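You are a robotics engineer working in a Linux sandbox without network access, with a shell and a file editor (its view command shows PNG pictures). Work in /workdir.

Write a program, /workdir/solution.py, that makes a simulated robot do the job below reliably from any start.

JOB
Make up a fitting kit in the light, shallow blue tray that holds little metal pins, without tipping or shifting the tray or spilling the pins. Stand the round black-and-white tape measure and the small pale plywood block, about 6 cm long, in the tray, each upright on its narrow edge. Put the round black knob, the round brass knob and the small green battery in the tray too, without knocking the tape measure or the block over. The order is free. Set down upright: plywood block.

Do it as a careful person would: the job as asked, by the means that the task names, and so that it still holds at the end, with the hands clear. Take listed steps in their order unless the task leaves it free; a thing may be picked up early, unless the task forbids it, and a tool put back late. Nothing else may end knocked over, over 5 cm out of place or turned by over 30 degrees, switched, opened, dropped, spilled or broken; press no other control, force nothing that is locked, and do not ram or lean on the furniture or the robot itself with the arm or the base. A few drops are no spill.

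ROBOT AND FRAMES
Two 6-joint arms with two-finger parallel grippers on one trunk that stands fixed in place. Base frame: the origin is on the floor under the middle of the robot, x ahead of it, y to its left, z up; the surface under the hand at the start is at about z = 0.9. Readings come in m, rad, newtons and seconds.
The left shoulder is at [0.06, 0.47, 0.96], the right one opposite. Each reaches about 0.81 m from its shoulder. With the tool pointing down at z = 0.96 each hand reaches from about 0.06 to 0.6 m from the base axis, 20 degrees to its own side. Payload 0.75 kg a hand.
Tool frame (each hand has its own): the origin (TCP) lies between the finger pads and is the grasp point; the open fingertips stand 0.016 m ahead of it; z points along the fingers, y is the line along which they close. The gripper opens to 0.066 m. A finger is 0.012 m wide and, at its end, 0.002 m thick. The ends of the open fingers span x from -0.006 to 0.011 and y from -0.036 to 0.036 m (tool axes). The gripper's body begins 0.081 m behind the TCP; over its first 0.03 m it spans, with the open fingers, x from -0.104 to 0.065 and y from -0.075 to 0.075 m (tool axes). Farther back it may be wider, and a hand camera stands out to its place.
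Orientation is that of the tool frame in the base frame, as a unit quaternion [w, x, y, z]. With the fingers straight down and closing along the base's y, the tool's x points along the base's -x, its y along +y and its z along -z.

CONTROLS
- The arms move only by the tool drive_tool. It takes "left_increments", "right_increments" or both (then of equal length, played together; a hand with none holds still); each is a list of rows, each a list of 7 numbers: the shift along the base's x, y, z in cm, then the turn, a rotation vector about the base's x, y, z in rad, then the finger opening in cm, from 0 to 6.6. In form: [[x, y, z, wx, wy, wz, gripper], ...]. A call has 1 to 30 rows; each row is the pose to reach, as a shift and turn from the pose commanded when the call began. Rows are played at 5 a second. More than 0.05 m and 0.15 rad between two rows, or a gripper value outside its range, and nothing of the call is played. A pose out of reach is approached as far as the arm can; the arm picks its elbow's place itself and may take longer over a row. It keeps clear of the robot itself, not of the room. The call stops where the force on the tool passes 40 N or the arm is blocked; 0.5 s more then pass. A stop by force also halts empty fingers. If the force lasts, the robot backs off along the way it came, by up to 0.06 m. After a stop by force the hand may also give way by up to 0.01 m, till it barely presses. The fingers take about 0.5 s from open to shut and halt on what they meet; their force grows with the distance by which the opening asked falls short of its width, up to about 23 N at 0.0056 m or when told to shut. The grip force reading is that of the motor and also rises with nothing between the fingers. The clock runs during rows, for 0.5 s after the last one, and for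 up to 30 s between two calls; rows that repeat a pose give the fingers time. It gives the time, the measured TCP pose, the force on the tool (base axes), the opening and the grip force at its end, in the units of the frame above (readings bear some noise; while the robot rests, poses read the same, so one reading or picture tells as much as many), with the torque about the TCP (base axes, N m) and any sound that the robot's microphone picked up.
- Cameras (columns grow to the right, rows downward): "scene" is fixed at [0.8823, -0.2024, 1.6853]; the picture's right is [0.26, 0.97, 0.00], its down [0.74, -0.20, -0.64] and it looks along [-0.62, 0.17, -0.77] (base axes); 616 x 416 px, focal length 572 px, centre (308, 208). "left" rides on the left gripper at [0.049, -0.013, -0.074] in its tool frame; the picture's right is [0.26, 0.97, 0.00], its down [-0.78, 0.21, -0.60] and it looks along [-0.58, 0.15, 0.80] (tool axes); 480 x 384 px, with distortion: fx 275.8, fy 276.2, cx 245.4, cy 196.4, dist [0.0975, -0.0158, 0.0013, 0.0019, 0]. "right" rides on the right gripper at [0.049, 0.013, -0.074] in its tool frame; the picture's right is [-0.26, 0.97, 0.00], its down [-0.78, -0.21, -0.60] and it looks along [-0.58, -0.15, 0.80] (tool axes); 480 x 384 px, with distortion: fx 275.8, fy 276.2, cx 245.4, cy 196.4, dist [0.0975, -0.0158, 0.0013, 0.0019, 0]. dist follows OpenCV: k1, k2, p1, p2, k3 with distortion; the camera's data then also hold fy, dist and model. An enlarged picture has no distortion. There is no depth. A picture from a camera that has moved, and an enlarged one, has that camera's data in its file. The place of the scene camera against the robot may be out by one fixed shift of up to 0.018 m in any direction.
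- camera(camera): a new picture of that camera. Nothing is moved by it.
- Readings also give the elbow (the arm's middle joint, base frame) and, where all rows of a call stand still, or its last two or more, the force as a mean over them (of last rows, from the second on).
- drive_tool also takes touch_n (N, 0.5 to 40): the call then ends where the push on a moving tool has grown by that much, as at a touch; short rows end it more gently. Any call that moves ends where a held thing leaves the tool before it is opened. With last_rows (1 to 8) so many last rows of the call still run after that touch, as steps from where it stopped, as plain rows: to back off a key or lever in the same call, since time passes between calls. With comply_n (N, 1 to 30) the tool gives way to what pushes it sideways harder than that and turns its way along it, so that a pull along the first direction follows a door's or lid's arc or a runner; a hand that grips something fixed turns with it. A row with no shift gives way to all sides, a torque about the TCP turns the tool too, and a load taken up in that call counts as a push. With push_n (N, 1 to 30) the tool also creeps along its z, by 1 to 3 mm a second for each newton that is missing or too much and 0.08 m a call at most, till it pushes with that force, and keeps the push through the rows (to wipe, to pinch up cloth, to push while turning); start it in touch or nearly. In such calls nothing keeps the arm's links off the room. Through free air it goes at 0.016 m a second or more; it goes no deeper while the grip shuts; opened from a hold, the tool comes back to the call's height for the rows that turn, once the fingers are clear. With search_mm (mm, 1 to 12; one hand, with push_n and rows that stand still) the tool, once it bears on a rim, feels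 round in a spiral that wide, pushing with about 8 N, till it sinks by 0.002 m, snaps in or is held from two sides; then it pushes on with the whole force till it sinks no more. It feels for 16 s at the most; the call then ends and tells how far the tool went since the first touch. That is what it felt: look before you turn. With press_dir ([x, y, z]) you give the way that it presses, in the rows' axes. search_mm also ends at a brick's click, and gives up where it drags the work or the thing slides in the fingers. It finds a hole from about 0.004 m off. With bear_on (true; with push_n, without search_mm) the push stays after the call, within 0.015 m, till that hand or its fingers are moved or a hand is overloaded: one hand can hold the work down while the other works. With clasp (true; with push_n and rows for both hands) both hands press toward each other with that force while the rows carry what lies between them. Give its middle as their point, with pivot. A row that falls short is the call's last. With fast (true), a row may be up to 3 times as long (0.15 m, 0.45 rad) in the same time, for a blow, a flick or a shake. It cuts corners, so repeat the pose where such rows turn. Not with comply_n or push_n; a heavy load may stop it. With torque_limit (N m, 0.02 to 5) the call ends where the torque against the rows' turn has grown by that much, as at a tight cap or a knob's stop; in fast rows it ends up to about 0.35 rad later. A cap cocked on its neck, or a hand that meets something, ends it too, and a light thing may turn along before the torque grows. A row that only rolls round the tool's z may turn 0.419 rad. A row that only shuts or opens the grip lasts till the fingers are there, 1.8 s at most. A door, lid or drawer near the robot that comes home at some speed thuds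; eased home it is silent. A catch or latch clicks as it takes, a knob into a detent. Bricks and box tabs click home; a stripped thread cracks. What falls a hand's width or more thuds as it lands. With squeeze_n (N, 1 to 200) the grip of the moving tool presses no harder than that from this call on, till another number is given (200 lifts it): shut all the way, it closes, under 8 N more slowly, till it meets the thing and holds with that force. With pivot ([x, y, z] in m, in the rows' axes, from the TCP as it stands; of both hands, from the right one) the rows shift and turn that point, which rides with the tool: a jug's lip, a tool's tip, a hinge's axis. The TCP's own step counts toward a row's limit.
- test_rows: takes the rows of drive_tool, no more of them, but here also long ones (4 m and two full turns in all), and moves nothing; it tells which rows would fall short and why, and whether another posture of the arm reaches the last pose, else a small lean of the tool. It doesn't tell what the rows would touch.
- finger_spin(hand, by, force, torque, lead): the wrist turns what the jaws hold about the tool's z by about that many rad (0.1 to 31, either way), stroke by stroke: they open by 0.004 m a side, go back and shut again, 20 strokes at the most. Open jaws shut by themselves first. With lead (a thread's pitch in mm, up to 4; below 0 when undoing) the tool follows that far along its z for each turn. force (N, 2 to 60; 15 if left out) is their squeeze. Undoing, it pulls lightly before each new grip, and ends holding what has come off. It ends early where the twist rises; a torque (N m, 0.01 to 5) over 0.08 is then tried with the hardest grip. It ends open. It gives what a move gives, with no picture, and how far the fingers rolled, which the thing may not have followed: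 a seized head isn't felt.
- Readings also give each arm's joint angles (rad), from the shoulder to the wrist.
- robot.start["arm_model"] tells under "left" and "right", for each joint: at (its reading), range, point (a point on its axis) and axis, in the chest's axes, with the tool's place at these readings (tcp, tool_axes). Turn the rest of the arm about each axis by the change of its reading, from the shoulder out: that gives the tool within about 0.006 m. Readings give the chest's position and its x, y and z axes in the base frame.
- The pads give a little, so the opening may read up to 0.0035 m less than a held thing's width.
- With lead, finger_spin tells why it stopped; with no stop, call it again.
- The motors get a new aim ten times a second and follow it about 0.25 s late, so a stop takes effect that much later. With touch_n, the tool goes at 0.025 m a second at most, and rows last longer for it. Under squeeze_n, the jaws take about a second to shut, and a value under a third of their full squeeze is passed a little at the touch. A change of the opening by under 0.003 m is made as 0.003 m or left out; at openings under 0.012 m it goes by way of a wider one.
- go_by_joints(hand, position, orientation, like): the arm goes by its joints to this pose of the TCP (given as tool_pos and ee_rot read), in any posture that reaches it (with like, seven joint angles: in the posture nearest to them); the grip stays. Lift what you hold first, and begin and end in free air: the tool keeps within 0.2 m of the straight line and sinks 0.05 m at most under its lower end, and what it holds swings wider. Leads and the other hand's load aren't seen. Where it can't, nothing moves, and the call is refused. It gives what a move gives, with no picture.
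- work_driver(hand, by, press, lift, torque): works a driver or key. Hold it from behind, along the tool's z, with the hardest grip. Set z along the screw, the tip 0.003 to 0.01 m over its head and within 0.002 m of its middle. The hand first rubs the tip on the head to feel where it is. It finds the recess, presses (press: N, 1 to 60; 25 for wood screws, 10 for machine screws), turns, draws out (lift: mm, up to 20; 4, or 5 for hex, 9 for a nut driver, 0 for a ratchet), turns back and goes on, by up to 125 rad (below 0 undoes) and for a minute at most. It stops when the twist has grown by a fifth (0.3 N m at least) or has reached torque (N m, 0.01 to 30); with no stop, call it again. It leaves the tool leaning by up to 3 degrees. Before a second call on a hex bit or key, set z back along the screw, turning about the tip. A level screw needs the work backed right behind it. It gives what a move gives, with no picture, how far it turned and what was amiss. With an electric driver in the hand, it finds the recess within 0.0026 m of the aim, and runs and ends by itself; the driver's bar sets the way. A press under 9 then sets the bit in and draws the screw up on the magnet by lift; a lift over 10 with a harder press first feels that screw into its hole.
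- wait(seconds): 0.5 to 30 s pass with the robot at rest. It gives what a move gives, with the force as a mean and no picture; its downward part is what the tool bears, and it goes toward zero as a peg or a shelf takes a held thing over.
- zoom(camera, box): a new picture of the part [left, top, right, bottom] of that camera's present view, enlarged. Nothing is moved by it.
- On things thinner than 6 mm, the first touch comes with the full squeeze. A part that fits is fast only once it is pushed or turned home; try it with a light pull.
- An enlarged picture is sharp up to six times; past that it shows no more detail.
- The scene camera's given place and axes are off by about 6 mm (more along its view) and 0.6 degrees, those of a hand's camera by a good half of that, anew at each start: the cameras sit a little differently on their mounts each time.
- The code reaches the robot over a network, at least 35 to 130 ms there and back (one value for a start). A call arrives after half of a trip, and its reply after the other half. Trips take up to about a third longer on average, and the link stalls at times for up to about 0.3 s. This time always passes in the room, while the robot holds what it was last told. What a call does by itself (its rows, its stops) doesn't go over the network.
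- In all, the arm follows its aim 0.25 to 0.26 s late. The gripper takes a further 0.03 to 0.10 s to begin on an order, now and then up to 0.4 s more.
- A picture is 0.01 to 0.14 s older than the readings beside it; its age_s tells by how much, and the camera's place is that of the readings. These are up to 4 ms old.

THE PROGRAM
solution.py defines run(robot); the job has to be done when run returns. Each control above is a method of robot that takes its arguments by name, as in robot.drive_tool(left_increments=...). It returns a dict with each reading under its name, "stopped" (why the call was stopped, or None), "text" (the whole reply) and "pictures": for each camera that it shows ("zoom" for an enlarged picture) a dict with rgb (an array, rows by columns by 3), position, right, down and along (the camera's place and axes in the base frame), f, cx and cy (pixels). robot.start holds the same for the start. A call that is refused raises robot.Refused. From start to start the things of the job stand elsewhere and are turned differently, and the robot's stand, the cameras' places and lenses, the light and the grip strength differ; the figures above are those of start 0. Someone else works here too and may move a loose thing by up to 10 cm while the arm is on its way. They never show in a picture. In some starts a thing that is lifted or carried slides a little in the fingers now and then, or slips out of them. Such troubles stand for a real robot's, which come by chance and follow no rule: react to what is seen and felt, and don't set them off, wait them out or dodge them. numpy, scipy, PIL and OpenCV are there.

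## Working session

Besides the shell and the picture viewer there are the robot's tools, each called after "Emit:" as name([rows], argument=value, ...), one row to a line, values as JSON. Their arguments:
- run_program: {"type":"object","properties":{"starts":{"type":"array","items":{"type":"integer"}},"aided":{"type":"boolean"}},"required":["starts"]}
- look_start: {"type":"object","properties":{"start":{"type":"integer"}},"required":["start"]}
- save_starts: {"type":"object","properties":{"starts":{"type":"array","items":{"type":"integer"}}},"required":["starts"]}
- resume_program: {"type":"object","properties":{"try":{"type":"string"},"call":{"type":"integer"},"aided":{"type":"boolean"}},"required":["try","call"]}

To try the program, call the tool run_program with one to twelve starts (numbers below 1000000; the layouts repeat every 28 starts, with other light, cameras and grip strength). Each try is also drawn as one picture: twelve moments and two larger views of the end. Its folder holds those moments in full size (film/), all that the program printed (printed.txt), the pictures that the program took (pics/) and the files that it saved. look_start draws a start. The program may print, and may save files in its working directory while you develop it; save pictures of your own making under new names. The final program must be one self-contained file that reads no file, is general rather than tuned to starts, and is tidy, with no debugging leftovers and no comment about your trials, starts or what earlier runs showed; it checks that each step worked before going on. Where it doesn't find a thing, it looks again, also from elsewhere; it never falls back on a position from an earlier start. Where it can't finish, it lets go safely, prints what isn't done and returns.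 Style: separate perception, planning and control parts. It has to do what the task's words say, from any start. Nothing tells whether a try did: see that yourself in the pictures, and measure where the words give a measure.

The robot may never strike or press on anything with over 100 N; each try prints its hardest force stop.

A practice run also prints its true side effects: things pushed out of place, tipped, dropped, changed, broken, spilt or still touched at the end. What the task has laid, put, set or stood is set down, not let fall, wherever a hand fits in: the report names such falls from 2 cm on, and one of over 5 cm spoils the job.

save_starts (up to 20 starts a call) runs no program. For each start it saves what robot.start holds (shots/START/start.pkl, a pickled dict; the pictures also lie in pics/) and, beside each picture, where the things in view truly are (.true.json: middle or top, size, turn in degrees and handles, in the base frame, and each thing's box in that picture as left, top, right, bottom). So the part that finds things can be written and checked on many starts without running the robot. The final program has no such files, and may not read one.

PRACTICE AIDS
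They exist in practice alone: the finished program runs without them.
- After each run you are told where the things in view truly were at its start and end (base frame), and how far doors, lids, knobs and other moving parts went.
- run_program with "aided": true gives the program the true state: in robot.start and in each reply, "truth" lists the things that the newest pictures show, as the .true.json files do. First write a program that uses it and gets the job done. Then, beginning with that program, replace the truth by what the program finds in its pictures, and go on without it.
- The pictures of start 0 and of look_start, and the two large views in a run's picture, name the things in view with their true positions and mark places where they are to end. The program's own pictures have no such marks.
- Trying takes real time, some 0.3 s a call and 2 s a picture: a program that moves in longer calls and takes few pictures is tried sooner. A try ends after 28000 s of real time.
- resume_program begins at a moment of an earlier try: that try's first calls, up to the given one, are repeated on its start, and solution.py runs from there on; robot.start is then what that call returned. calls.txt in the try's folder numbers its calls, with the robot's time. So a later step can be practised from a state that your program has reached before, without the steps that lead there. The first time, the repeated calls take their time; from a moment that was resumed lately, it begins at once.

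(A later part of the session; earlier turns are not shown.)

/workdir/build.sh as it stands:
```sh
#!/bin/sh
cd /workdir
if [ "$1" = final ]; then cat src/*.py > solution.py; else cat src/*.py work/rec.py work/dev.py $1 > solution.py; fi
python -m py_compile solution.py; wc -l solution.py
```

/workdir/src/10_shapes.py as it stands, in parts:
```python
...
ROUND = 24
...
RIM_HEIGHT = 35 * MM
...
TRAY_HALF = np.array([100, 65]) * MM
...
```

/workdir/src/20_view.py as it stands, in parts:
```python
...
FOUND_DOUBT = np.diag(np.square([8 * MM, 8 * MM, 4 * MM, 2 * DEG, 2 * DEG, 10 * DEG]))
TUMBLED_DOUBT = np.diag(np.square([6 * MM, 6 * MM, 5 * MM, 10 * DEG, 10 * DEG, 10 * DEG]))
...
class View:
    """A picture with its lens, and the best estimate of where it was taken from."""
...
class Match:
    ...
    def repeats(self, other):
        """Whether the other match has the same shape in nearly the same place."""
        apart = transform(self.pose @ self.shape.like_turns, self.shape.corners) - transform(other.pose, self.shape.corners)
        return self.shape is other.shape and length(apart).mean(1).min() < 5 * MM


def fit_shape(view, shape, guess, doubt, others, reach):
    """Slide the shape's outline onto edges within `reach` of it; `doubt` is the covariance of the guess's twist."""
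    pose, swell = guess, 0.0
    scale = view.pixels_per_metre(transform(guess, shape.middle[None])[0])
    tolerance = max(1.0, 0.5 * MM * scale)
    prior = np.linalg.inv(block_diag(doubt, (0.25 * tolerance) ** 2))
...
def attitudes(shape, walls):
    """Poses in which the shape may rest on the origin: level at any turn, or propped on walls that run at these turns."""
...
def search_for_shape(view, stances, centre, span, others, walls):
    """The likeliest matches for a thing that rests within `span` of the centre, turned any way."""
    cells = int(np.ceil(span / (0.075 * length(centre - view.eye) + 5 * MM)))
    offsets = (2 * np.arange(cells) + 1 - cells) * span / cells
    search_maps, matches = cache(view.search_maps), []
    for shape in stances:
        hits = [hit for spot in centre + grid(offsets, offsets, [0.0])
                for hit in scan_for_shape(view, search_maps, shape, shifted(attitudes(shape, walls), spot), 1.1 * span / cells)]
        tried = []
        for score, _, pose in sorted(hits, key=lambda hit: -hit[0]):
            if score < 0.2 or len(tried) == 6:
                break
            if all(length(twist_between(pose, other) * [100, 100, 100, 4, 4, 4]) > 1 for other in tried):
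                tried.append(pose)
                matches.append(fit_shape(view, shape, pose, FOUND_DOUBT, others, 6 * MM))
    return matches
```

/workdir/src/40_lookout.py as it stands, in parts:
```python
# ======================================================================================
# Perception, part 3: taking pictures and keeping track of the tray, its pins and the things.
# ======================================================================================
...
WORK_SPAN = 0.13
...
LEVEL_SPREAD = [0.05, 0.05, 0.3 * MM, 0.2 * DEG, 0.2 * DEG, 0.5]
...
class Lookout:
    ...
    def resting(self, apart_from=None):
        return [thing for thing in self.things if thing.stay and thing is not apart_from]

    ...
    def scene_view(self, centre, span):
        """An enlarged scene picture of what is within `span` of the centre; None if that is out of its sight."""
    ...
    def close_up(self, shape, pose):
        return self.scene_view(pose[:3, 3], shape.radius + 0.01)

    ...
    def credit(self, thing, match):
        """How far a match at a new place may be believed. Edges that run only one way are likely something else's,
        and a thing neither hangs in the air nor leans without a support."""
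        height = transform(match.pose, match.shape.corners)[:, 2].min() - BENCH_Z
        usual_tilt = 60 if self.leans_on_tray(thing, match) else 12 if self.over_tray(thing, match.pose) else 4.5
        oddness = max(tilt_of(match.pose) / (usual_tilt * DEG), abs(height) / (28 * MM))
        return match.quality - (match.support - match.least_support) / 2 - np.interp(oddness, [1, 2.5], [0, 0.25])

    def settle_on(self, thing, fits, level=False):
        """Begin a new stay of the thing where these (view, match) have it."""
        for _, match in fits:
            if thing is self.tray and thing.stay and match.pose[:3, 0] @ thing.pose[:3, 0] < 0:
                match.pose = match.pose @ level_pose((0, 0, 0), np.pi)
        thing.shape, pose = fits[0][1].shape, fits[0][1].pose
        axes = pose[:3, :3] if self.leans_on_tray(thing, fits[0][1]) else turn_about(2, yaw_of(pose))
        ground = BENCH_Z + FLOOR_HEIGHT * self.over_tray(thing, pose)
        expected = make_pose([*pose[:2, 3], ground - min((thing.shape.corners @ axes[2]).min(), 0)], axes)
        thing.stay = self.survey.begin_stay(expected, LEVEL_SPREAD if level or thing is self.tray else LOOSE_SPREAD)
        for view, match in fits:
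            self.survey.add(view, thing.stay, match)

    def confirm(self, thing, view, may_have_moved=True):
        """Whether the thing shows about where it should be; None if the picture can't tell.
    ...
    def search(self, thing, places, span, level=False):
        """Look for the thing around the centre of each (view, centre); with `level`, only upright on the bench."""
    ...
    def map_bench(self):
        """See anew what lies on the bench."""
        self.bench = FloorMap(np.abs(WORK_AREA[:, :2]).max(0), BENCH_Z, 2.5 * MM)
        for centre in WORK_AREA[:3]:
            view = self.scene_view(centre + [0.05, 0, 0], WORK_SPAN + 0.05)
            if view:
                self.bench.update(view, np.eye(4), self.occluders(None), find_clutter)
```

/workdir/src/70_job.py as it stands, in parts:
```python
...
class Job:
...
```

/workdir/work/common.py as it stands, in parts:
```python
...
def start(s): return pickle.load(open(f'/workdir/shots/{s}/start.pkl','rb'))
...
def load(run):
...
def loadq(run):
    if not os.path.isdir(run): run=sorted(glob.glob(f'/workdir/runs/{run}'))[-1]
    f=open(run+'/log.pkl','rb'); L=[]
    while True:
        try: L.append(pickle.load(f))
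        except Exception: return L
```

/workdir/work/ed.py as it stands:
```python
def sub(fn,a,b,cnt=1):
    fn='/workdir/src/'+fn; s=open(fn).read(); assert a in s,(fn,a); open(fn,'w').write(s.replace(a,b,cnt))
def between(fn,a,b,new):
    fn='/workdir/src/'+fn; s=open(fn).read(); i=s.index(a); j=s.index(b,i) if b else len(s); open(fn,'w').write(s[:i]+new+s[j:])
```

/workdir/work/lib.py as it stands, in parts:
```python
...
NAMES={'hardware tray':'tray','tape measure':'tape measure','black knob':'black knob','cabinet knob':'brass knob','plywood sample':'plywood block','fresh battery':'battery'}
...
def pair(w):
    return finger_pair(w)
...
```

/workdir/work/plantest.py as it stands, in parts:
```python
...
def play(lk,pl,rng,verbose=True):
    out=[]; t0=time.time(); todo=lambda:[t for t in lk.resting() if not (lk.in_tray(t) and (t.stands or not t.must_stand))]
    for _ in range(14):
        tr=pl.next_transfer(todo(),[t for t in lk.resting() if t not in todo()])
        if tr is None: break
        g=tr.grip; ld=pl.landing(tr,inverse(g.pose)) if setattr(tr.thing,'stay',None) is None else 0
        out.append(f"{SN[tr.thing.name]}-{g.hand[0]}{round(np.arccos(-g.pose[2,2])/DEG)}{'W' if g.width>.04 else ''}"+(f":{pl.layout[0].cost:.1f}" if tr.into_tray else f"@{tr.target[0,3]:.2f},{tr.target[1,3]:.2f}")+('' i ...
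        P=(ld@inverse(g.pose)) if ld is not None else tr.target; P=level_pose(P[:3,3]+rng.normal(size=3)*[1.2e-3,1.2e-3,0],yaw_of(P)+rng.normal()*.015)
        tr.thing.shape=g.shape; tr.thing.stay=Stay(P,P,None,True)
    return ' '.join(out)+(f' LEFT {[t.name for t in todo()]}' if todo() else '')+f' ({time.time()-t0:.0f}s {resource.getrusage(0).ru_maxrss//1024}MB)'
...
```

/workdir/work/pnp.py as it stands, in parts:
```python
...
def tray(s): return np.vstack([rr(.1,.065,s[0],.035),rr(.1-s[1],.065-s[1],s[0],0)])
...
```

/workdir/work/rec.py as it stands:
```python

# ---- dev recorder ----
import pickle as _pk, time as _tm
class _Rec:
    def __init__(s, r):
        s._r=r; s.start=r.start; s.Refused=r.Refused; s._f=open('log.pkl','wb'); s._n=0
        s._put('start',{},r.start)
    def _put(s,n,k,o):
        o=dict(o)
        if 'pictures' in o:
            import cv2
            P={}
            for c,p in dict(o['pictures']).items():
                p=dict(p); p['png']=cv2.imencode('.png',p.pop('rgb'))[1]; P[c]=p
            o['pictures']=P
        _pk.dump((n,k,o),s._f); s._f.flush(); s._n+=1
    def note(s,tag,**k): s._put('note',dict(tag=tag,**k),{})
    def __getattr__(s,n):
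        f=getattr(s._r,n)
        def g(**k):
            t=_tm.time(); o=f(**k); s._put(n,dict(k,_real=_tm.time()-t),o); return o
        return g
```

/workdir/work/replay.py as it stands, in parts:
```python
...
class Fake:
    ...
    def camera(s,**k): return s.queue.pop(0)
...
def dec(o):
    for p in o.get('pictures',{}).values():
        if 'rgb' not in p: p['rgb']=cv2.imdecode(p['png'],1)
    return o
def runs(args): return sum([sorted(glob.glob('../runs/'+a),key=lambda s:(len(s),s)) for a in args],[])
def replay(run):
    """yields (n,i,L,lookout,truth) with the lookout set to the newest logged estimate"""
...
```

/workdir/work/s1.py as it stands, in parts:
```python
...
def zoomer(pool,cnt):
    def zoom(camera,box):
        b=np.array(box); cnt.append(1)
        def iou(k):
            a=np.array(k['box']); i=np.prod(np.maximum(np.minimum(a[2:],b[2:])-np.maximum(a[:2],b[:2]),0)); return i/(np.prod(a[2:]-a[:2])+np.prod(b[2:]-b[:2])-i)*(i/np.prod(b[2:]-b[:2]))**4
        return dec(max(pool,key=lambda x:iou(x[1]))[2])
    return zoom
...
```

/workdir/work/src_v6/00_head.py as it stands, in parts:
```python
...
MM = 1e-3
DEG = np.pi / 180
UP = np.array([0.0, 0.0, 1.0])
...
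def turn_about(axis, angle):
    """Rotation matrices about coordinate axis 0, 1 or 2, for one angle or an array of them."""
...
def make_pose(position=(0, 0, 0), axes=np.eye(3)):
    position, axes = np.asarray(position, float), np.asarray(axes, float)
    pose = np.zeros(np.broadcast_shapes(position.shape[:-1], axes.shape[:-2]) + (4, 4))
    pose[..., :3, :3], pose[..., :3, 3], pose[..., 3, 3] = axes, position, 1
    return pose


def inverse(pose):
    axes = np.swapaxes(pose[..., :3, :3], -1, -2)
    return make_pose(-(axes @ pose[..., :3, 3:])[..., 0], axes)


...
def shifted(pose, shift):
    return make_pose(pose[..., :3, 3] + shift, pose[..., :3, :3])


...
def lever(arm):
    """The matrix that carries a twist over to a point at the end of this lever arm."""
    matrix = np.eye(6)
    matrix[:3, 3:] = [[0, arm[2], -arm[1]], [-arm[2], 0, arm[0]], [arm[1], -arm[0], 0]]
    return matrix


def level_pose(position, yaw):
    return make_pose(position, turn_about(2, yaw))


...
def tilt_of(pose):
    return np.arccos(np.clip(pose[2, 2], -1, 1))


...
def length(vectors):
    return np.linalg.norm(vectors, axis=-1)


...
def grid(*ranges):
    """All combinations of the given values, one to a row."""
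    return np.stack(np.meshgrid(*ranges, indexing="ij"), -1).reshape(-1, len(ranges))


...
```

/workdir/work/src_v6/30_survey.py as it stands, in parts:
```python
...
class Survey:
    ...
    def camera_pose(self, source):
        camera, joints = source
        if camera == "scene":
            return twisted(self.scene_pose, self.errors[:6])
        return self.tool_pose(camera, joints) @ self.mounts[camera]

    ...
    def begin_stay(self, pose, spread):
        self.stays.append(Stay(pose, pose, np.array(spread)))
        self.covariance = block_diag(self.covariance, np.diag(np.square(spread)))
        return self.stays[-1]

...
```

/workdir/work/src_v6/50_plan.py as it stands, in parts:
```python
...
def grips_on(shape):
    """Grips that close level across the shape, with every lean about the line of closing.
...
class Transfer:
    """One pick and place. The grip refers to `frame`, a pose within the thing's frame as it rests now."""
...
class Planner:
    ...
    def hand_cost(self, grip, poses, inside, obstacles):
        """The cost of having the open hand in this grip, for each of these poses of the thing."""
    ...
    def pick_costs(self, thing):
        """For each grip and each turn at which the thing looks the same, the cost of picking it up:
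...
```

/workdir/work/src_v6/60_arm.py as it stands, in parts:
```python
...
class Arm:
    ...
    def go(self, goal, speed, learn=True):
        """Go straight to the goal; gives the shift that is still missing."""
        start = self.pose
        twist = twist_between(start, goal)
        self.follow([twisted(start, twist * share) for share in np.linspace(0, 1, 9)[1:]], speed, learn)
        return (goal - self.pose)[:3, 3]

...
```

```bash
cd /workdir/work; cat > e33.py <<'E'
from ed import *
between('20_view.py','def attitudes(','def search_for_shape','''def attitudes(shape, walls):
    """Poses in which the shape may rest on the origin: level at any turn, or propped on walls that run at these turns."""
    level = turn_about(2, [0.0] if shape.symmetry == ROUND else np.arange(0, 360 / shape.symmetry, 10) * DEG)
    yaws, tilts, quarters = grid(walls, np.arange(24, 45, 10) * DEG, np.arange(4 // shape.symmetry) * np.pi / 2).T
    propped = turn_about(2, yaws) @ turn_about(0, tilts) @ turn_about(2, quarters)
    axes = np.vstack([level, propped[np.ptp(propped[:, 2] @ shape.corners.T, axis=1) > RIM_HEIGHT + 5 * MM]])
    return make_pose(-(axes[:, 2] @ shape.corners.T).min(1, keepdims=True) * UP, axes)


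''')
E
python e33.py; cat > pt6.py <<'E'
from plantest import *
from s1 import zoomer
import json
for n,i,L,lk,T in replay('../runs/019_start299'):
    if L[i][0]=='note' and L[i][1]['tag']=='transfer': lk.pins.distances=L[i][1]['pins']*MM-1*MM; lk.job.survey.begin_stay(L[i][1]['source'],LEVEL_SPREAD)
    if L[i][0]=='note' and L[i][1]['tag']=='release': i0=i
def test(lk,pool,c):
    lk.robot.zoom=zoomer(pool,[]); th=lk.things[1]; c=np.array(c); t0=time.time()
    print(lk.search(th,[(lk.scene_view(c,.17),c)],WORK_SPAN),th.stances.index(th.shape),th.middle*1e3,round(tilt_of(th.pose)/DEG),round(time.time()-t0,1),lk.confirm(th,lk.close_up(th.shape,th.pose)))
    lk.overview=View(dec(L[-1][2])['pictures']['scene'],lk.bench_colours['scene'],lk.survey.camera_pose(('scene',None)))
    lk.scene_view=lambda c,s:lk.overview; lk.map_bench(); pl=lk.job.planner
    pc=pl.pick_costs(th); print(np.round(pc[0].min(),1),np.round(pc.sum(0).min(),1)); print(play(lk,pl,np.random.default_rng(1)),flush=True)
test(lk,[x for x in L[i0:] if x[0]=='zoom'],[.542,.033,.9])
for n,i,L,lk,T in replay('../runs/019_start302'):
    if L[i][0]=='note' and L[i][1]['tag']=='transfer':
        lk.pins.distances=L[i][1]['pins']*MM-1*MM
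        for t in lk.things: lk.job.survey.begin_stay(t.pose,LEVEL_SPREAD)
        break
S=L[0][2]['pictures']['scene']; pool=[]
for k in(230,231,232):
    f=f'../runs/018_start302/pics/{k}_zoom'; p=json.load(open(f+'.json')); p['rgb']=cv2.imread(f+'.png')[...,::-1]; z=p['f']/S['f']; l,t=S['cx']-p['cx']/z,S['cy']-p['cy']/z
    pool.append(('zoom',dict(box=[l,t,l+p['rgb'].shape[1]/z,t+p['rgb'].shape[0]/z]),dict(pictures=dict(zoom=p))))
test(lk,pool,[.5,.05,.9])
E
python pt6.py 2>&1 | cut -c1-300
```

```text
True 1 [551.6  -1.5 927.3] 30 0.8 True
1.4 1.4
ply-r50W@0.36,0.02 bat-l35:1.8 tape-r55:2.2 blk-r30:2.8 brs-r25:2.4 ply-r45W:4.4 (38s 257MB)
True 1 [493.7  66.6 927.4] 62 1.6 True
0.1 0.1
ply-l55W@0.35,0.03 blk-r45:2.4 brs-r30:1.6 ply-r45W:4.0 bat-l30:2.6 tape-r40:1.6 (43s 317MB)
```

```bash
cd /workdir/work; sed -i 's/usual_tilt = 60 if/usual_tilt = 45 if/' ../src/40_lookout.py; python pt6.py 2>&1 | cut -c1-300; timeout 400 python s1.py '019_*' '017_*' '014_start21[0-7]' 2>&1 | cut -c1-150
```

```text
True 1 [551.6  -1.5 927.3] 30 0.8 True
1.4 1.4
ply-r50W@0.36,0.02 bat-l35:1.8 tape-r55:2.2 blk-r30:2.8 brs-r25:2.4 ply-r45W:4.4 (40s 257MB)
True 1 [493.7  66.6 927.4] 62 2.0 True
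0.1 0.1
ply-l55W@0.35,0.03 blk-r45:2.4 brs-r30:1.6 ply-r45W:4.0 bat-l30:2.6 tape-r40:1.6 (44s 316MB)
019_start293 [] [2, 3, 4, 1, 1] 16 11 [1.0] [0.92] [0.94] [1.0] [0.99] [1.0]
019_start294 [] [2, 3, 3, 3, 3] 21 13 [1.0] [0.89, 0.0, 0.0, 0.0, 0.0, 0.0] [0.99] [1.0] [0.99] [0.99]
019_start296 [] [2, 2, 2, 2, 2] 21 12 [1.0] [0.81, 0.7, 0.81, 0.68, 0.0, 0.0] [0.99] [1.0] [0.98] [0.99]
019_start297 [] [3, 2, 4, 4, 2] 21 12 [1.0] [0.8, 0.0, 0.0, 0.82, 0.0, 0.0] [0.97] [1.0] [0.96] [1.0]
019_start298 [] [2, 2, 3, 2, 1] 21 12 [1.0] [0.84, 0.0, 0.0, 0.84, 0.85, 0.84] [0.95] [1.0] [0.99] [0.99]
019_start299 [] [1, 2, 5, 1, 0] 21 12 [1.0] [0.84, 0.0, 0.0, 0.85, 0.0, 0.0] [0.94] [1.0] [0.97] [0.96]
019_start302 [] [3, 2, 4, 3, 1] 21 11 [1.0] [0.85, 0.67, 0.83, 0.0, 0.0, 0.0] [0.95] [1.0] [0.98] [0.99]
019_start300 [] [2, 2, 3, 3, 1] 22 14 [0.91, 1.0] [0.84, 0.0, 0.0, 0.0, 0.0, 0.0] [0.95] [1.0] [0.95] [0.99]
019_start303 [] [1, 2, 2, 1, 0] 15 11 [0.99] [0.9] [0.97] [1.0] [0.9] [1.0]
019_start304 [] [3, 2, 5, 5, 3] 16 13 [1.0] [0.92] [0.98] [1.0] [1.0] [0.99]
017_start220 [] [3, 3, 5, 4, 2] 16 10 [1.0] [0.93] [0.96] [1.0] [1.0] [1.0]
017_start221 [] [3, 2, 4, 4, 2] 21 11 [1.0] [0.89, 0.0, 0.88, 0.0, 0.0, 0.0] [0.96] [1.0] [0.97] [0.99]
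017_start222 [] [4, 3, 1, 5, 5] 20 13 [1.0] [0.84, 0.71, 0.0, 0.82, 0.69] [0.91] [1.0] [1.0] [1.0]
017_start223 [] [3, 1, 1, 3, 2] 21 14 [1.0] [0.89, 0.67, 0.71, 0.0, 0.0, 0.0] [0.96] [1.0] [1.0] [0.99]
017_start224 [] [3, 2, 2, 4, 3] 19 12 [1.0] [0.84, 0.68, 0.0, 0.0] [0.91] [1.0] [1.0] [1.0]
017_start225 [] [2, 1, 1, 4, 3] 21 13 [1.0] [0.86, 0.0, 0.0, 0.85, 0.0, 0.87] [0.96] [1.0] [1.0] [1.0]
017_start229 [] [5, 1, 1, 5, 5] 22 12 [1.0] [0.88, 0.0, 0.0, 0.0, 0.89, 0.0] [0.95] [1.0] [1.0] [0.77, 0.0]
017_start230 [] [2, 2, 4, 1, 1] 19 12 [1.0] [0.88, 0.0, 0.88, 0.0] [0.93] [1.0] [0.93] [0.99]
017_start232 [] [3, 3, 2, 3, 3] 19 11 [1.0] [0.8, 0.0, 0.0, 0.0] [0.97] [1.0] [0.99] [1.0]
017_start233 [] [3, 1, 2, 3, 2] 16 10 [1.0] [0.92] [0.92] [1.0] [0.99] [0.99]
017_start236 [] [3, 2, 2, 3, 2] 19 11 [1.0] [0.75, 0.0, 0.0, 0.0] [0.99] [1.0] [0.96] [1.0]
014_start210 [] [3, 4, 4, 4, 3] 16 8 [1.0] [0.93] [0.97] [1.0] [1.0] [0.99]
014_start211 [] [4, 2, 3, 3, 3] 19 12 [1.0] [0.81, 0.0, 0.0, 0.0] [0.96] [1.0] [1.0] [1.0]
014_start212 [] [1, 1, 2, 1, 1] 20 12 [1.0] [0.82, 0.71, 0.68, 0.0, 0.0] [0.97] [1.0] [1.0] [1.0]
014_start213 [] [3, 1, 2, 4, 3] 16 13 [1.0] [0.95] [0.97] [0.96] [1.0] [0.97]
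014_start214 [] [2, 1, 1, 1, 1] 21 11 [1.0] [0.87, 0.0, 0.0, 0.0, 0.0, 0.0] [0.94] [1.0] [1.0] [1.0]
014_start215 [] [5, 2, 5, 3, 4] 16 12 [1.0] [0.93] [0.94] [1.0] [1.0] [0.99]
014_start216 [] [3, 1, 1, 4, 3] 16 11 [1.0] [0.9] [0.97] [1.0] [1.0] [1.0]
014_start217 [] [3, 2, 1, 3, 2] 21 12 [1.0] [0.89, 0.0, 0.0, 0.0, 0.0, 0.0] [0.97] [1.0] [1.0] [0.85]
```

```bash
cd /workdir/work; sed -e 's/^    lk.robot.zoom=zoomer(pool,\[\]);/    ex=lk.examine\n    def examine(th,f,*a):\n        o=ex(th,f,*a); print(" ",th.stances.index(f.shape),round(tilt_of(f.pose)\/DEG),round(lk.credit(th,f),2),"->",round(o[0],2),[(round(tilt_of(m.pose)\/DEG),round(m.quality,2),lk.leans_on_tray(th,m)) for v,m in o[1]]); return o\n    lk.examine=examine\n&/' -e 's/^    lk.overview=View/    return\n&/' pt6.py > pt7.py; python pt7.py
```

```text
  1 31 0.98 -> 0.98 [(31, np.float64(0.99), np.True_)]
True 1 [551.6  -1.5 927.3] 30 0.9 True
  1 35 0.68 -> 0.8 [(32, np.float64(0.8), np.True_)]
  2 25 0.62 -> 0.82 [(28, np.float64(0.85), np.True_)]
  0 27 0.61 -> 0.74 [(39, np.float64(0.76), np.True_)]
  0 3 0.56 -> 0.0 []
  2 3 0.54 -> 0.0 []
  1 50 0.54 -> 0.93 [(63, np.float64(1.0), np.True_)]
True 1 [493.7  66.6 927.4] 62 2.3 True
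```

```bash
cd /workdir/work; cat > e34.py <<'E'
from ed import *
sub('20_view.py','''        return self.shape is other.shape and length(apart).mean(1).min() < 5 * MM
''','''        return self.shape is other.shape and length(apart).mean(1).min() < 5 * MM

    def told_as(self, shape, frame):
        """The same match for another stance of the thing, which has this frame within the present one."""
        pose = self.pose @ frame
        back = lever((self.pose - pose)[:3, 3])
        return replace(self, shape=shape, pose=pose, information=back.T @ self.information @ back)
''')
sub('20_view.py','''                matches.append(fit_shape(view, shape, pose, FOUND_DOUBT, others, 6 * MM))''',
'''                matches.append(fit_shape(view, shape, pose, TUMBLED_DOUBT if tilt_of(pose) > DEG else FOUND_DOUBT, others, 6 * MM))''')
sub('40_lookout.py','''        """Begin a new stay of the thing where these (view, match) have it."""
''','''        """Begin a new stay of the thing where these (view, match) have it, in the stance from which it is least tilted."""
''')
sub('40_lookout.py','''        thing.shape, pose = fits[0][1].shape, fits[0][1].pose
''','''        first = fits[0][1]
        uprights = first.shape.like_turns @ first.shape.upright
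        frames = [(shape, frame) for shape in thing.stances for frame in uprights @ inverse(shape.upright)]
        thing.shape, frame = min(frames, key=lambda pair: round(tilt_of(first.pose @ pair[1]), 3))
        fits, pose = [(view, match.told_as(thing.shape, frame)) for view, match in fits], first.pose @ frame
''')
E
python e34.py; python pt7.py; python pt6.py | cut -c1-200; grep -n "ROUND =" ../src/*.py
```

```text
  1 31 0.98 -> 0.98 [(31, np.float64(0.99), np.True_)]
True 1 [551.6  -1.5 927.3] 30 0.8 True
  1 34 0.69 -> 0.71 [(44, np.float64(0.77), np.True_)]
  2 26 0.65 -> 0.84 [(27, np.float64(0.85), np.True_)]
  0 30 0.64 -> 0.71 [(39, np.float64(0.74), np.True_)]
  0 3 0.56 -> 0.0 []
  0 43 0.56 -> 0.73 [(41, np.float64(0.78), np.True_)]
  1 50 0.56 -> 0.93 [(63, np.float64(0.99), np.True_)]
True 0 [494.   66.6 926.8] 28 2.1 True
True 1 [551.6  -1.5 927.3] 30 0.8 True
1.4 1.4
ply-r50W@0.36,0.02 bat-l35:1.8 tape-r55:2.2 blk-r30:2.8 brs-r25:2.4 ply-r45W:4.4 (42s 257MB)
True 0 [494.   66.6 926.8] 28 2.0 True
0.6 0.6
blk-r45:2.2 brs-r30:1.3 bat-l30:3.0 ply-l55W@0.36,0.04 ply-r45W:4.1 tape-r35:1.3 (40s 317MB)
../src/10_shapes.py:7:ROUND = 24
```

```bash
cd /workdir/work; sed -e 's/^    return$/    print(lk.search(th,[(lk.close_up(th.shape,th.pose),th.middle*[1,1,0]+[.004,.003,.9])],.02),th.stances.index(th.shape),round(tilt_of(th.pose)\/DEG)); v=lk.scene_view(c,.17); oc=lk.occluders(th); m=best_fit(v,th.shape,th.pose,LEAST_DOUBT*9,oc); print(lk.credit(th,m),m.pose[:3,3]*1e3,yaw_of(m.pose)\/DEG,yaw_of(lk.tray.pose)\/DEG); F=search_for_shape(v,th.stances[:1],c,WORK_SPAN,oc,yaw_of(lk.tray.pose)+np.arange(4)*np.pi\/2); sheet([showfit(v,f.shape,f.pose,oc,220,f"{lk.credit(th,f):.2f} t{tilt_of(f.pose)\/DEG:.0f}") for f in [m]+F],7,"p.png"); return/' pt7.py > pt8.py; python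 pt8.py | tail -5
```

```text
  0 30 0.64 -> 0.0 []
  2 42 0.56 -> 0.0 []
  1 37 0.53 -> 0.0 []
True 0 27
0.6859465339587507 [494.5  76.7 901.8] -8.951408798200772 171.84282984363531
```

View /workdir/work/p.png

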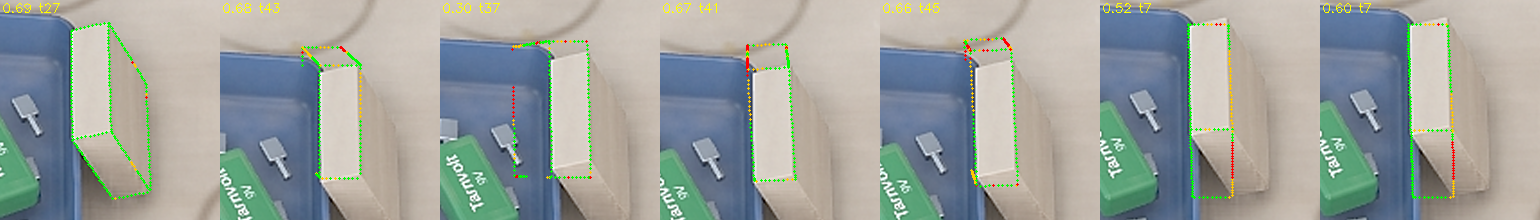

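```bash
cd /workdir/work; cat topple.py; cat > lean.py <<'E'

_run2=run
def run(robot):
    nt=getattr(Planner.next_transfer,'_o',Planner.next_transfer); rl=getattr(Job.release,'_orig',Job.release); rl=getattr(rl,'_o',rl)
    rng=np.random.default_rng(int(robot.start['pictures']['scene']['rgb'].sum())); state={'left':1}
    def nt2(self,things,placed):
        lk=self.lookout; th=lk.things[1]
        if state['left']:
            gap=rng.uniform(19,31)*MM+9*MM; opts=[]; pc=self.pick_costs(th).sum(0)
            P=np.array([lk.tray.pose@level_pose((0,0,0),q*np.pi/2)@level_pose((a*(TRAY_HALF[q%2]-.035),TRAY_HALF[1-q%2]+gap,0),f*np.pi) for q in range(4) for a in np.linspace(-1,1,5) for f in(0,1)])
            for g,c in zip(grips_on(th.shape),pc):
                if g.width<.03:
                    t=c.min()+g.cost+self.hand_cost(g,P,False,lk.resting(th)); opts.append((t.min(),t.argmin(),Transfer(th,th.shape.like_turns[c.argmin()],g,P[t.argmin()],False)))
            _,k,tr=min(opts,key=lambda o:o[0]); state['dir']=P[k][:3,1]*(1 if k%2 else -1); print('gap',round(gap*1e3-9))
            return tr
        return nt(self,[t for t in things if t is th],placed)
    def rl2(self,arm):
        if not state['left']: return rl(self,arm)
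        state['left']=0; rl(self,arm)
        arm.go(shifted(arm.pose,state['dir']*24*MM+3*MM*UP),.03); arm.go(shifted(arm.pose,state['dir']*12*MM+20*MM*UP),.03)
    nt2._o=nt; Planner.next_transfer=nt2; rl2._o=rl; Job.release=rl2
    _run2(robot)
    for t in robot.camera(camera='scene')['truth']:
        if t['name']=='plywood sample' and 'centre' in t: print('end tilt',t.get('tilt'))
E
cd ..; ./build.sh work/lean.py
```

```text
_run2=run
def run(robot):
    c=[t['centre'] for t in robot.start['truth'] if t['name']=='hardware tray' and 'centre' in t][0]
    near=lambda *ps:any(abs(c[0]-x)+abs(c[1]-y)<.002 for x,y in ps)
    name=None if near((.544,-.032),(.52,.084),(.435,.091)) else 'tape measure' if near((.456,.005)) else 'plywood block'
    over=near((.39,.019),(.449,.001))
    state={'done':False}; place=getattr(Job.place,'_o',Job.place)
    def place2(self,tr):
        if tr.thing.name==name and not state['done']:
            state['done']=True; arm=self.arms[tr.grip.hand]
            if over: self.travel(arm,self.landing(arm,tr))
            ax=(arm.pose@arm.load_pose)[:3,0]
            goals=[twisted(arm.pose,np.r_[0,0,0 if over else -.015,s*ax*(38 if name[0]=='t' else 25)*DEG]) for s in (1,-1)]
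            arm.go(max(goals,key=lambda g:self.survey.slack(arm.hand,g)-g[2,2]),.08)
            print('toppling',name,'over the tray' if over else '')
            arm.set_opening(.066); arm.set_opening(0)
        place(self,tr)
    place2._o=place; Job.place=place2
    _run2(robot)
2044 solution.py
```

Emit:
run_program(starts=[302,293,294,297,298,304], aided=true)

```text
start 302: the program ran to its end; ended at 273 s after 183 calls; force stops 0; side effects: none; picture: runs/020_start302/film.png
truly, at the start (base frame, m): tape measure middle [0.482, -0.316, 0.933], turned -54.0 degrees; hardware tray top [0.544, -0.032, 0.903], turned 170.0 degrees; plywood sample middle [0.497, 0.112, 0.925], turned 124.0 degrees; fresh battery middle [0.402, 0.271, 0.908], turned 124.0 degrees; hardware tray middle [0.544, -0.032, 0.917], turned 172.0 degrees; black knob middle [0.461, -0.196, 0.916], turned -166.0 degrees; cabinet knob middle [0.365, -0.355, 0.916], turned 42.0 degrees; shelf pin middle [0.489, 0.021, 0.906], turned -162.0 degrees; shelf pin middle [0.484, -0.007, 0.906], turned 172.0 degrees; shelf pin middle [0.523, 0.015, 0.906], turned -171.0 degrees; shelf pin middle [0.518, -0.012, 0.906], turned -164.0 degrees; shelf pin middle [0.557, 0.009, 0.906], turned -174.0 degrees; shelf pin middle [0.552, -0.018, 0.906], turned -164.0 degrees; shelf pin middle [0.591, 0.004, 0.906], turned 166.0 degrees; shelf pin middle [0.586, -0.024, 0.906], turned 145.0 degrees; shelf pin middle [0.581, -0.052, 0.906], turned 167.0 degrees
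truly, at the end (base frame, m): tape measure middle [0.482, -0.316, 0.933], turned -54.0 degrees; hardware tray top [0.544, -0.032, 0.903], turned 170.0 degrees; plywood sample middle [0.543, -0.052, 0.929], turned 126.0 degrees; fresh battery middle [0.402, 0.271, 0.908], turned 124.0 degrees; hardware tray middle [0.544, -0.032, 0.917], turned 172.0 degrees; black knob middle [0.461, -0.196, 0.916], turned -166.0 degrees; cabinet knob middle [0.365, -0.355, 0.916], turned 42.0 degrees; face frame rail middle [0.51, -0.725, 0.909], turned -90.0 degrees; face frame rail middle [0.51, -0.8, 0.909], turned -90.0 degrees; wood screw middle [0.647, -0.51, 0.927], slid to 0.0 (shut 0.0, open 0.014); wood screw middle [0.645, -0.39, 0.927], slid to 0.0 (shut 0.0, open 0.014)
truly, parts that move: wood screw slides from 0 (shut) to 14 (open) mm: 0 at the start, 0 to 0 on the way, 0 at the end
gap 25
Not done: tape measure, battery, brass knob, black knob.
real 341 cpu 25
end tilt 0

start 293: the program ran to its end; ended at 223 s after 171 calls; force stops 0; side effects: none; picture: runs/020_start293/film.png
truly, at the start (base frame, m): tape measure middle [0.524, -0.152, 0.933], turned 20.0 degrees; hardware tray top [0.515, -0.002, 0.903], turned -160.0 degrees; plywood sample middle [0.392, 0.221, 0.925], turned -76.0 degrees; fresh battery middle [0.326, 0.335, 0.908], turned -88.0 degrees; hardware tray middle [0.515, -0.002, 0.917], turned -158.0 degrees; black knob middle [0.307, -0.059, 0.916], turned 86.0 degrees; cabinet knob middle [0.406, -0.327, 0.916], turned -112.0 degrees; shelf pin middle [0.441, 0.017, 0.906], turned -132.0 degrees; shelf pin middle [0.45, -0.009, 0.906], turned -158.0 degrees; face frame rail middle [0.46, -0.725, 0.909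], turned -90.0 degrees; shelf pin middle [0.473, 0.029, 0.906], turned -142.0 degrees; shelf pin middle [0.483, 0.002, 0.906], turned -134.0 degrees; shelf pin middle [0.506, 0.04, 0.906], turned -144.0 degrees; face frame rail middle [0.46, -0.8, 0.909], turned -90.0 degrees; shelf pin middle [0.515, 0.014, 0.906], turned -134.0 degrees; shelf pin middle [0.538, 0.052, 0.906], turned -165.0 degrees
truly, at the end (base frame, m): tape measure middle [0.524, -0.152, 0.933], turned 20.0 degrees; hardware tray top [0.515, -0.002, 0.903], turned -160.0 degrees; plywood sample middle [0.491, -0.038, 0.929], turned -77.0 degrees; fresh battery middle [0.326, 0.335, 0.908], turned -88.0 degrees; hardware tray middle [0.515, -0.002, 0.917], turned -158.0 degrees; black knob middle [0.307, -0.059, 0.916], turned 86.0 degrees; cabinet knob middle [0.406, -0.327, 0.916], turned -112.0 degrees; face frame rail middle [0.46, -0.725, 0.909], turned -90.0 degrees; face frame rail middle [0.46, -0.8, 0.909], turned -90.0 degrees; wood screw middle [0.597, -0.51, 0.927], slid to 0.0 (shut 0.0, open 0.014); wood screw middle [0.595, -0.39, 0.927], slid to 0.0 (shut 0.0, open 0.014); drawer side middle [0.595, -0.39, 0.913], turned 91.0 degrees
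truly, parts that move: wood screw slides from 0 (shut) to 14 (open) mm: 0 at the start, 0 to 0 on the way, 0 at the end
gap 25
Not done: tape measure, battery, brass knob, black knob.
real 285 cpu 25
end tilt 0

start 294: the program ran to its end; ended at 224 s after 179 calls; force stops 0; side effects: none; picture: runs/020_start294/film.png
truly, at the start (base frame, m): tape measure middle [0.331, -0.272, 0.933], turned 39.0 degrees; hardware tray top [0.393, -0.119, 0.903], turned 168.0 degrees; plywood sample middle [0.478, 0.187, 0.925], turned -151.0 degrees; fresh battery middle [0.347, 0.194, 0.908], turned -59.0 degrees; hardware tray middle [0.393, -0.119, 0.917], turned 170.0 degrees; black knob middle [0.406, -0.328, 0.916], turned 158.0 degrees; cabinet knob middle [0.445, -0.407, 0.916], turned -149.0 degrees; shelf pin middle [0.334, -0.091, 0.906], turned 170.0 degrees; shelf pin middle [0.34, -0.064, 0.906], turned -164.0 degrees; shelf pin middle [0.368, -0.098, 0.906], turned -166.0 degrees; shelf pin middle [0.374, -0.071, 0.906], turned -173.0 degrees; shelf pin middle [0.402, -0.105, 0.906], turned -166.0 degrees; shelf pin middle [0.43, -0.14, 0.906], turned 165.0 degrees; shelf pin middle [0.407, -0.078, 0.906], turned -176.0 degrees; shelf pin middle [0.435, -0.112, 0.906], turned 143.0 degrees; shelf pin middle [0.464, -0.147, 0.906], turned 166.0 degrees
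truly, at the end (base frame, m): tape measure middle [0.331, -0.272, 0.933], turned 39.0 degrees; hardware tray top [0.393, -0.119, 0.903], turned 168.0 degrees; plywood sample middle [0.355, -0.133, 0.929], turned -108.0 degrees; fresh battery middle [0.347, 0.194, 0.908], turned -59.0 degrees; hardware tray middle [0.393, -0.119, 0.917], turned 170.0 degrees; black knob middle [0.406, -0.328, 0.916], turned 158.0 degrees; cabinet knob middle [0.445, -0.407, 0.916], turned -149.0 degrees; small drawer front middle [0.4, 0.69, 0.909], turned 180.0 degrees; face frame rail middle [0.46, -0.725, 0.909], turned -90.0 degrees; face frame rail middle [0.46, -0.8, 0.909], turned -90.0 degrees; wood screw middle [0.597, -0.51, 0.927], slid to 0.0 (shut 0.0, open 0.014); drawer side middle [0.595, -0.39, 0.913], turned 91.0 degrees
truly, parts that move: wood screw slides from 0 (shut) to 14 (open) mm: 0 at the start, 0 to 0 on the way, 0 at the end
gap 24
Not done: tape measure, battery, brass knob, black knob.
real 292 cpu 28
end tilt 0

start 297: the program ran to its end; ended at 210 s after 174 calls; force stops 0; side effects: none; picture: runs/020_start297/film.png
truly, at the start (base frame, m): tape measure middle [0.367, -0.152, 0.933], turned -82.0 degrees; hardware tray top [0.407, 0.104, 0.903], turned 173.0 degrees; plywood sample middle [0.457, 0.233, 0.925], turned -107.0 degrees; fresh battery middle [0.497, 0.424, 0.908], turned -162.0 degrees; hardware tray middle [0.407, 0.104, 0.917], turned 175.0 degrees; black knob middle [0.364, -0.232, 0.916], turned 33.0 degrees; cabinet knob middle [0.524, -0.338, 0.916], turned -141.0 degrees; shelf pin middle [0.346, 0.127, 0.906], turned 174.0 degrees; shelf pin middle [0.35, 0.155, 0.906], turned -159.0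 degrees; shelf pin middle [0.38, 0.123, 0.906], turned -162.0 degrees; shelf pin middle [0.384, 0.15, 0.906], turned -169.0 degrees; shelf pin middle [0.415, 0.118, 0.906], turned -161.0 degrees; shelf pin middle [0.418, 0.146, 0.906], turned -171.0 degrees; shelf pin middle [0.445, 0.086, 0.906], turned 170.0 degrees; shelf pin middle [0.449, 0.114, 0.906], turned 147.0 degrees; shelf pin middle [0.452, 0.142, 0.906], turned 168.0 degrees
truly, at the end (base frame, m): tape measure middle [0.367, -0.152, 0.933], turned -82.0 degrees; hardware tray top [0.407, 0.104, 0.903], turned 173.0 degrees; plywood sample middle [0.381, 0.079, 0.929], turned -101.0 degrees; fresh battery middle [0.497, 0.424, 0.908], turned -162.0 degrees; hardware tray middle [0.407, 0.104, 0.917], turned 175.0 degrees; black knob middle [0.364, -0.232, 0.916], turned 33.0 degrees; cabinet knob middle [0.524, -0.338, 0.916], turned -141.0 degrees; small drawer front middle [0.45, 0.74, 0.909], turned 180.0 degrees; face frame rail middle [0.51, -0.675, 0.909], turned -90.0 degrees; face frame rail middle [0.51, -0.75, 0.909], turned -90.0 degrees; wood screw middle [0.647, -0.46, 0.927], slid to 0.0 (shut 0.0, open 0.014)
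truly, parts that move: wood screw slides from 0 (shut) to 14 (open) mm: 0 at the start, 0 to 0 on the way, 0 at the end
gap 26
Not done: tape measure, battery, brass knob, black knob.
real 267 cpu 28
end tilt 0

start 298: the program ran to its end; ended at 242 s after 178 calls; force stops 0; side effects: none; picture: runs/020_start298/film.png
truly, at the start (base frame, m): tape measure middle [0.436, -0.166, 0.933], turned -118.0 degrees; hardware tray top [0.466, 0.0, 0.903], turned 9.0 degrees; plywood sample middle [0.516, 0.144, 0.925], turned 28.0 degrees; fresh battery middle [0.405, 0.259, 0.908], turned -7.0 degrees; hardware tray middle [0.466, 0.0, 0.917], turned 11.0 degrees; black knob middle [0.311, -0.228, 0.916], turned -74.0 degrees; cabinet knob middle [0.371, -0.336, 0.916], turned 143.0 degrees; shelf pin middle [0.39, 0.001, 0.906], turned 7.0 degrees; shelf pin middle [0.399, -0.054, 0.906], turned -13.0 degrees; shelf pin middle [0.394, -0.026, 0.906], turned 8.0 degrees; shelf pin middle [0.424, 0.007, 0.906], turned 6.0 degrees; shelf pin middle [0.429, -0.021, 0.906], turned -17.0 degrees; shelf pin middle [0.433, -0.049, 0.906], turned 4.0 degrees; shelf pin middle [0.463, -0.016, 0.906], turned 35.0 degrees; shelf pin middle [0.467, -0.043, 0.906], turned 25.0 degrees; shelf pin middle [0.497, -0.01, 0.906], turned 35.0 degrees
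truly, at the end (base frame, m): tape measure middle [0.436, -0.166, 0.933], turned -118.0 degrees; hardware tray top [0.466, 0.0, 0.903], turned 9.0 degrees; plywood sample middle [0.494, 0.029, 0.929], turned 99.0 degrees; fresh battery middle [0.405, 0.259, 0.908], turned -7.0 degrees; hardware tray middle [0.466, 0.0, 0.917], turned 11.0 degrees; black knob middle [0.311, -0.228, 0.916], turned -74.0 degrees; cabinet knob middle [0.371, -0.336, 0.916], turned 143.0 degrees; face frame rail middle [0.46, -0.675, 0.909], turned -90.0 degrees; face frame rail middle [0.46, -0.75, 0.909], turned -90.0 degrees; wood screw middle [0.597, -0.46, 0.927], slid to 0.0 (shut 0.0, open 0.014); wood screw middle [0.595, -0.34, 0.927], slid to 0.0 (shut 0.0, open 0.014); drawer side middle [0.595, -0.34, 0.913], turned 91.0 degrees
truly, parts that move: wood screw slides from 0 (shut) to 14 (open) mm: 0 at the start, 0 to 0 on the way, 0 at the end
gap 24
Not done: tape measure, battery, brass knob, black knob.
real 310 cpu 27
end tilt 0

start 304: the program ran to its end; ended at 229 s after 172 calls; force stops 0; side effects: none; picture: runs/020_start304/film.png
truly, at the start (base frame, m): tape measure middle [0.471, -0.199, 0.933], turned 20.0 degrees; hardware tray top [0.355, 0.05, 0.903], turned -153.0 degrees; plywood sample middle [0.401, 0.212, 0.925], turned -31.0 degrees; fresh battery middle [0.482, 0.383, 0.908], turned 26.0 degrees; hardware tray middle [0.355, 0.05, 0.917], turned -151.0 degrees; black knob middle [0.483, -0.122, 0.916], turned -49.0 degrees; cabinet knob middle [0.476, -0.331, 0.916], turned 126.0 degrees; shelf pin middle [0.279, 0.06, 0.906], turned -125.0 degrees; shelf pin middle [0.31, 0.075, 0.906], turned -135.0 degrees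; shelf pin middle [0.341, 0.091, 0.906], turned -137.0 degrees; shelf pin middle [0.292, 0.035, 0.906], turned -151.0 degrees; shelf pin middle [0.323, 0.05, 0.906], turned -127.0 degrees; shelf pin middle [0.353, 0.066, 0.906], turned -127.0 degrees; shelf pin middle [0.371, 0.107, 0.906], turned -157.0 degrees; shelf pin middle [0.384, 0.082, 0.906], turned -179.0 degrees; shelf pin middle [0.402, 0.122, 0.906], turned -175.0 degrees
truly, at the end (base frame, m): tape measure middle [0.471, -0.199, 0.933], turned 20.0 degrees; hardware tray top [0.355, 0.05, 0.903], turned -153.0 degrees; plywood sample middle [0.333, 0.015, 0.929], turned -25.0 degrees; fresh battery middle [0.482, 0.383, 0.908], turned 26.0 degrees; hardware tray middle [0.355, 0.05, 0.917], turned -151.0 degrees; black knob middle [0.483, -0.122, 0.916], turned -49.0 degrees; cabinet knob middle [0.476, -0.331, 0.916], turned 126.0 degrees; small drawer front middle [0.4, 0.74, 0.909], turned 180.0 degrees; face frame rail middle [0.46, -0.675, 0.909], turned -90.0 degrees; face frame rail middle [0.46, -0.75, 0.909], turned -90.0 degrees; oak block middle [0.62, 0.74, 0.932], turned -180.0 degrees; wood screw middle [0.595, -0.34, 0.927], slid to 0.0 (shut 0.0, open 0.014); drawer side middle [0.595, -0.34, 0.913], turned 91.0 degrees
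truly, parts that move: wood screw slides from 0 (shut) to 14 (open) mm: 0 at the start, 0 to 0 on the way, 0 at the end
gap 28
Not done: tape measure, battery, brass knob, black knob.
real 289 cpu 29
end tilt 0
```

```bash
cd /workdir/work; cat > d6.py <<'E'
from replay import *
for run in runs(sys.argv[1:]):
    T={}; out=[]
    for name,k,o in loadq(run):
        for x in o.get('truth',[]):
            if x['name'] in NAMES and 'centre' in x: T[NAMES[x['name']]]=x
        if name=='note' and k['tag']=='transfer': out.append(f"[true tilt {T['plywood block'].get('tilt',0)} est {tilt_of(k['source'])/DEG:.0f} {'tray' if k['into'] else 'bench'}]")
        if name=='note' and k['tag']=='release': out.append(f"w{k['width']*1e3:.0f}")
    print(run[8:],*out)
E
python d6.py '020_*'; cd ..; ./build.sh final; python work/unused.py; cp solution.py work/final_v4.py; rm -rf work/src_v7; cp -r src work/src_v7; diff work/final_v3.py solution.py | grep -c '^[<>]'
```

```text
020_start293 [true tilt 0 est 0 bench] w17 [true tilt 0 est 0 tray] w17
020_start294 [true tilt 0 est 0 bench] w17 [true tilt 29 est 28 tray] w59
020_start297 [true tilt 0 est 0 bench] w17 [true tilt 36 est 37 tray] w59
020_start298 [true tilt 0 est 0 bench] w17 [true tilt 35 est 35 tray] w59
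020_start302 [true tilt 0 est 0 bench] w17 [true tilt 35 est 35 tray] w59
020_start304 [true tilt 0 est 0 bench] w17 [true tilt 0 est 0 tray] w17
1972 solution.py
never loaded run
142
81
```

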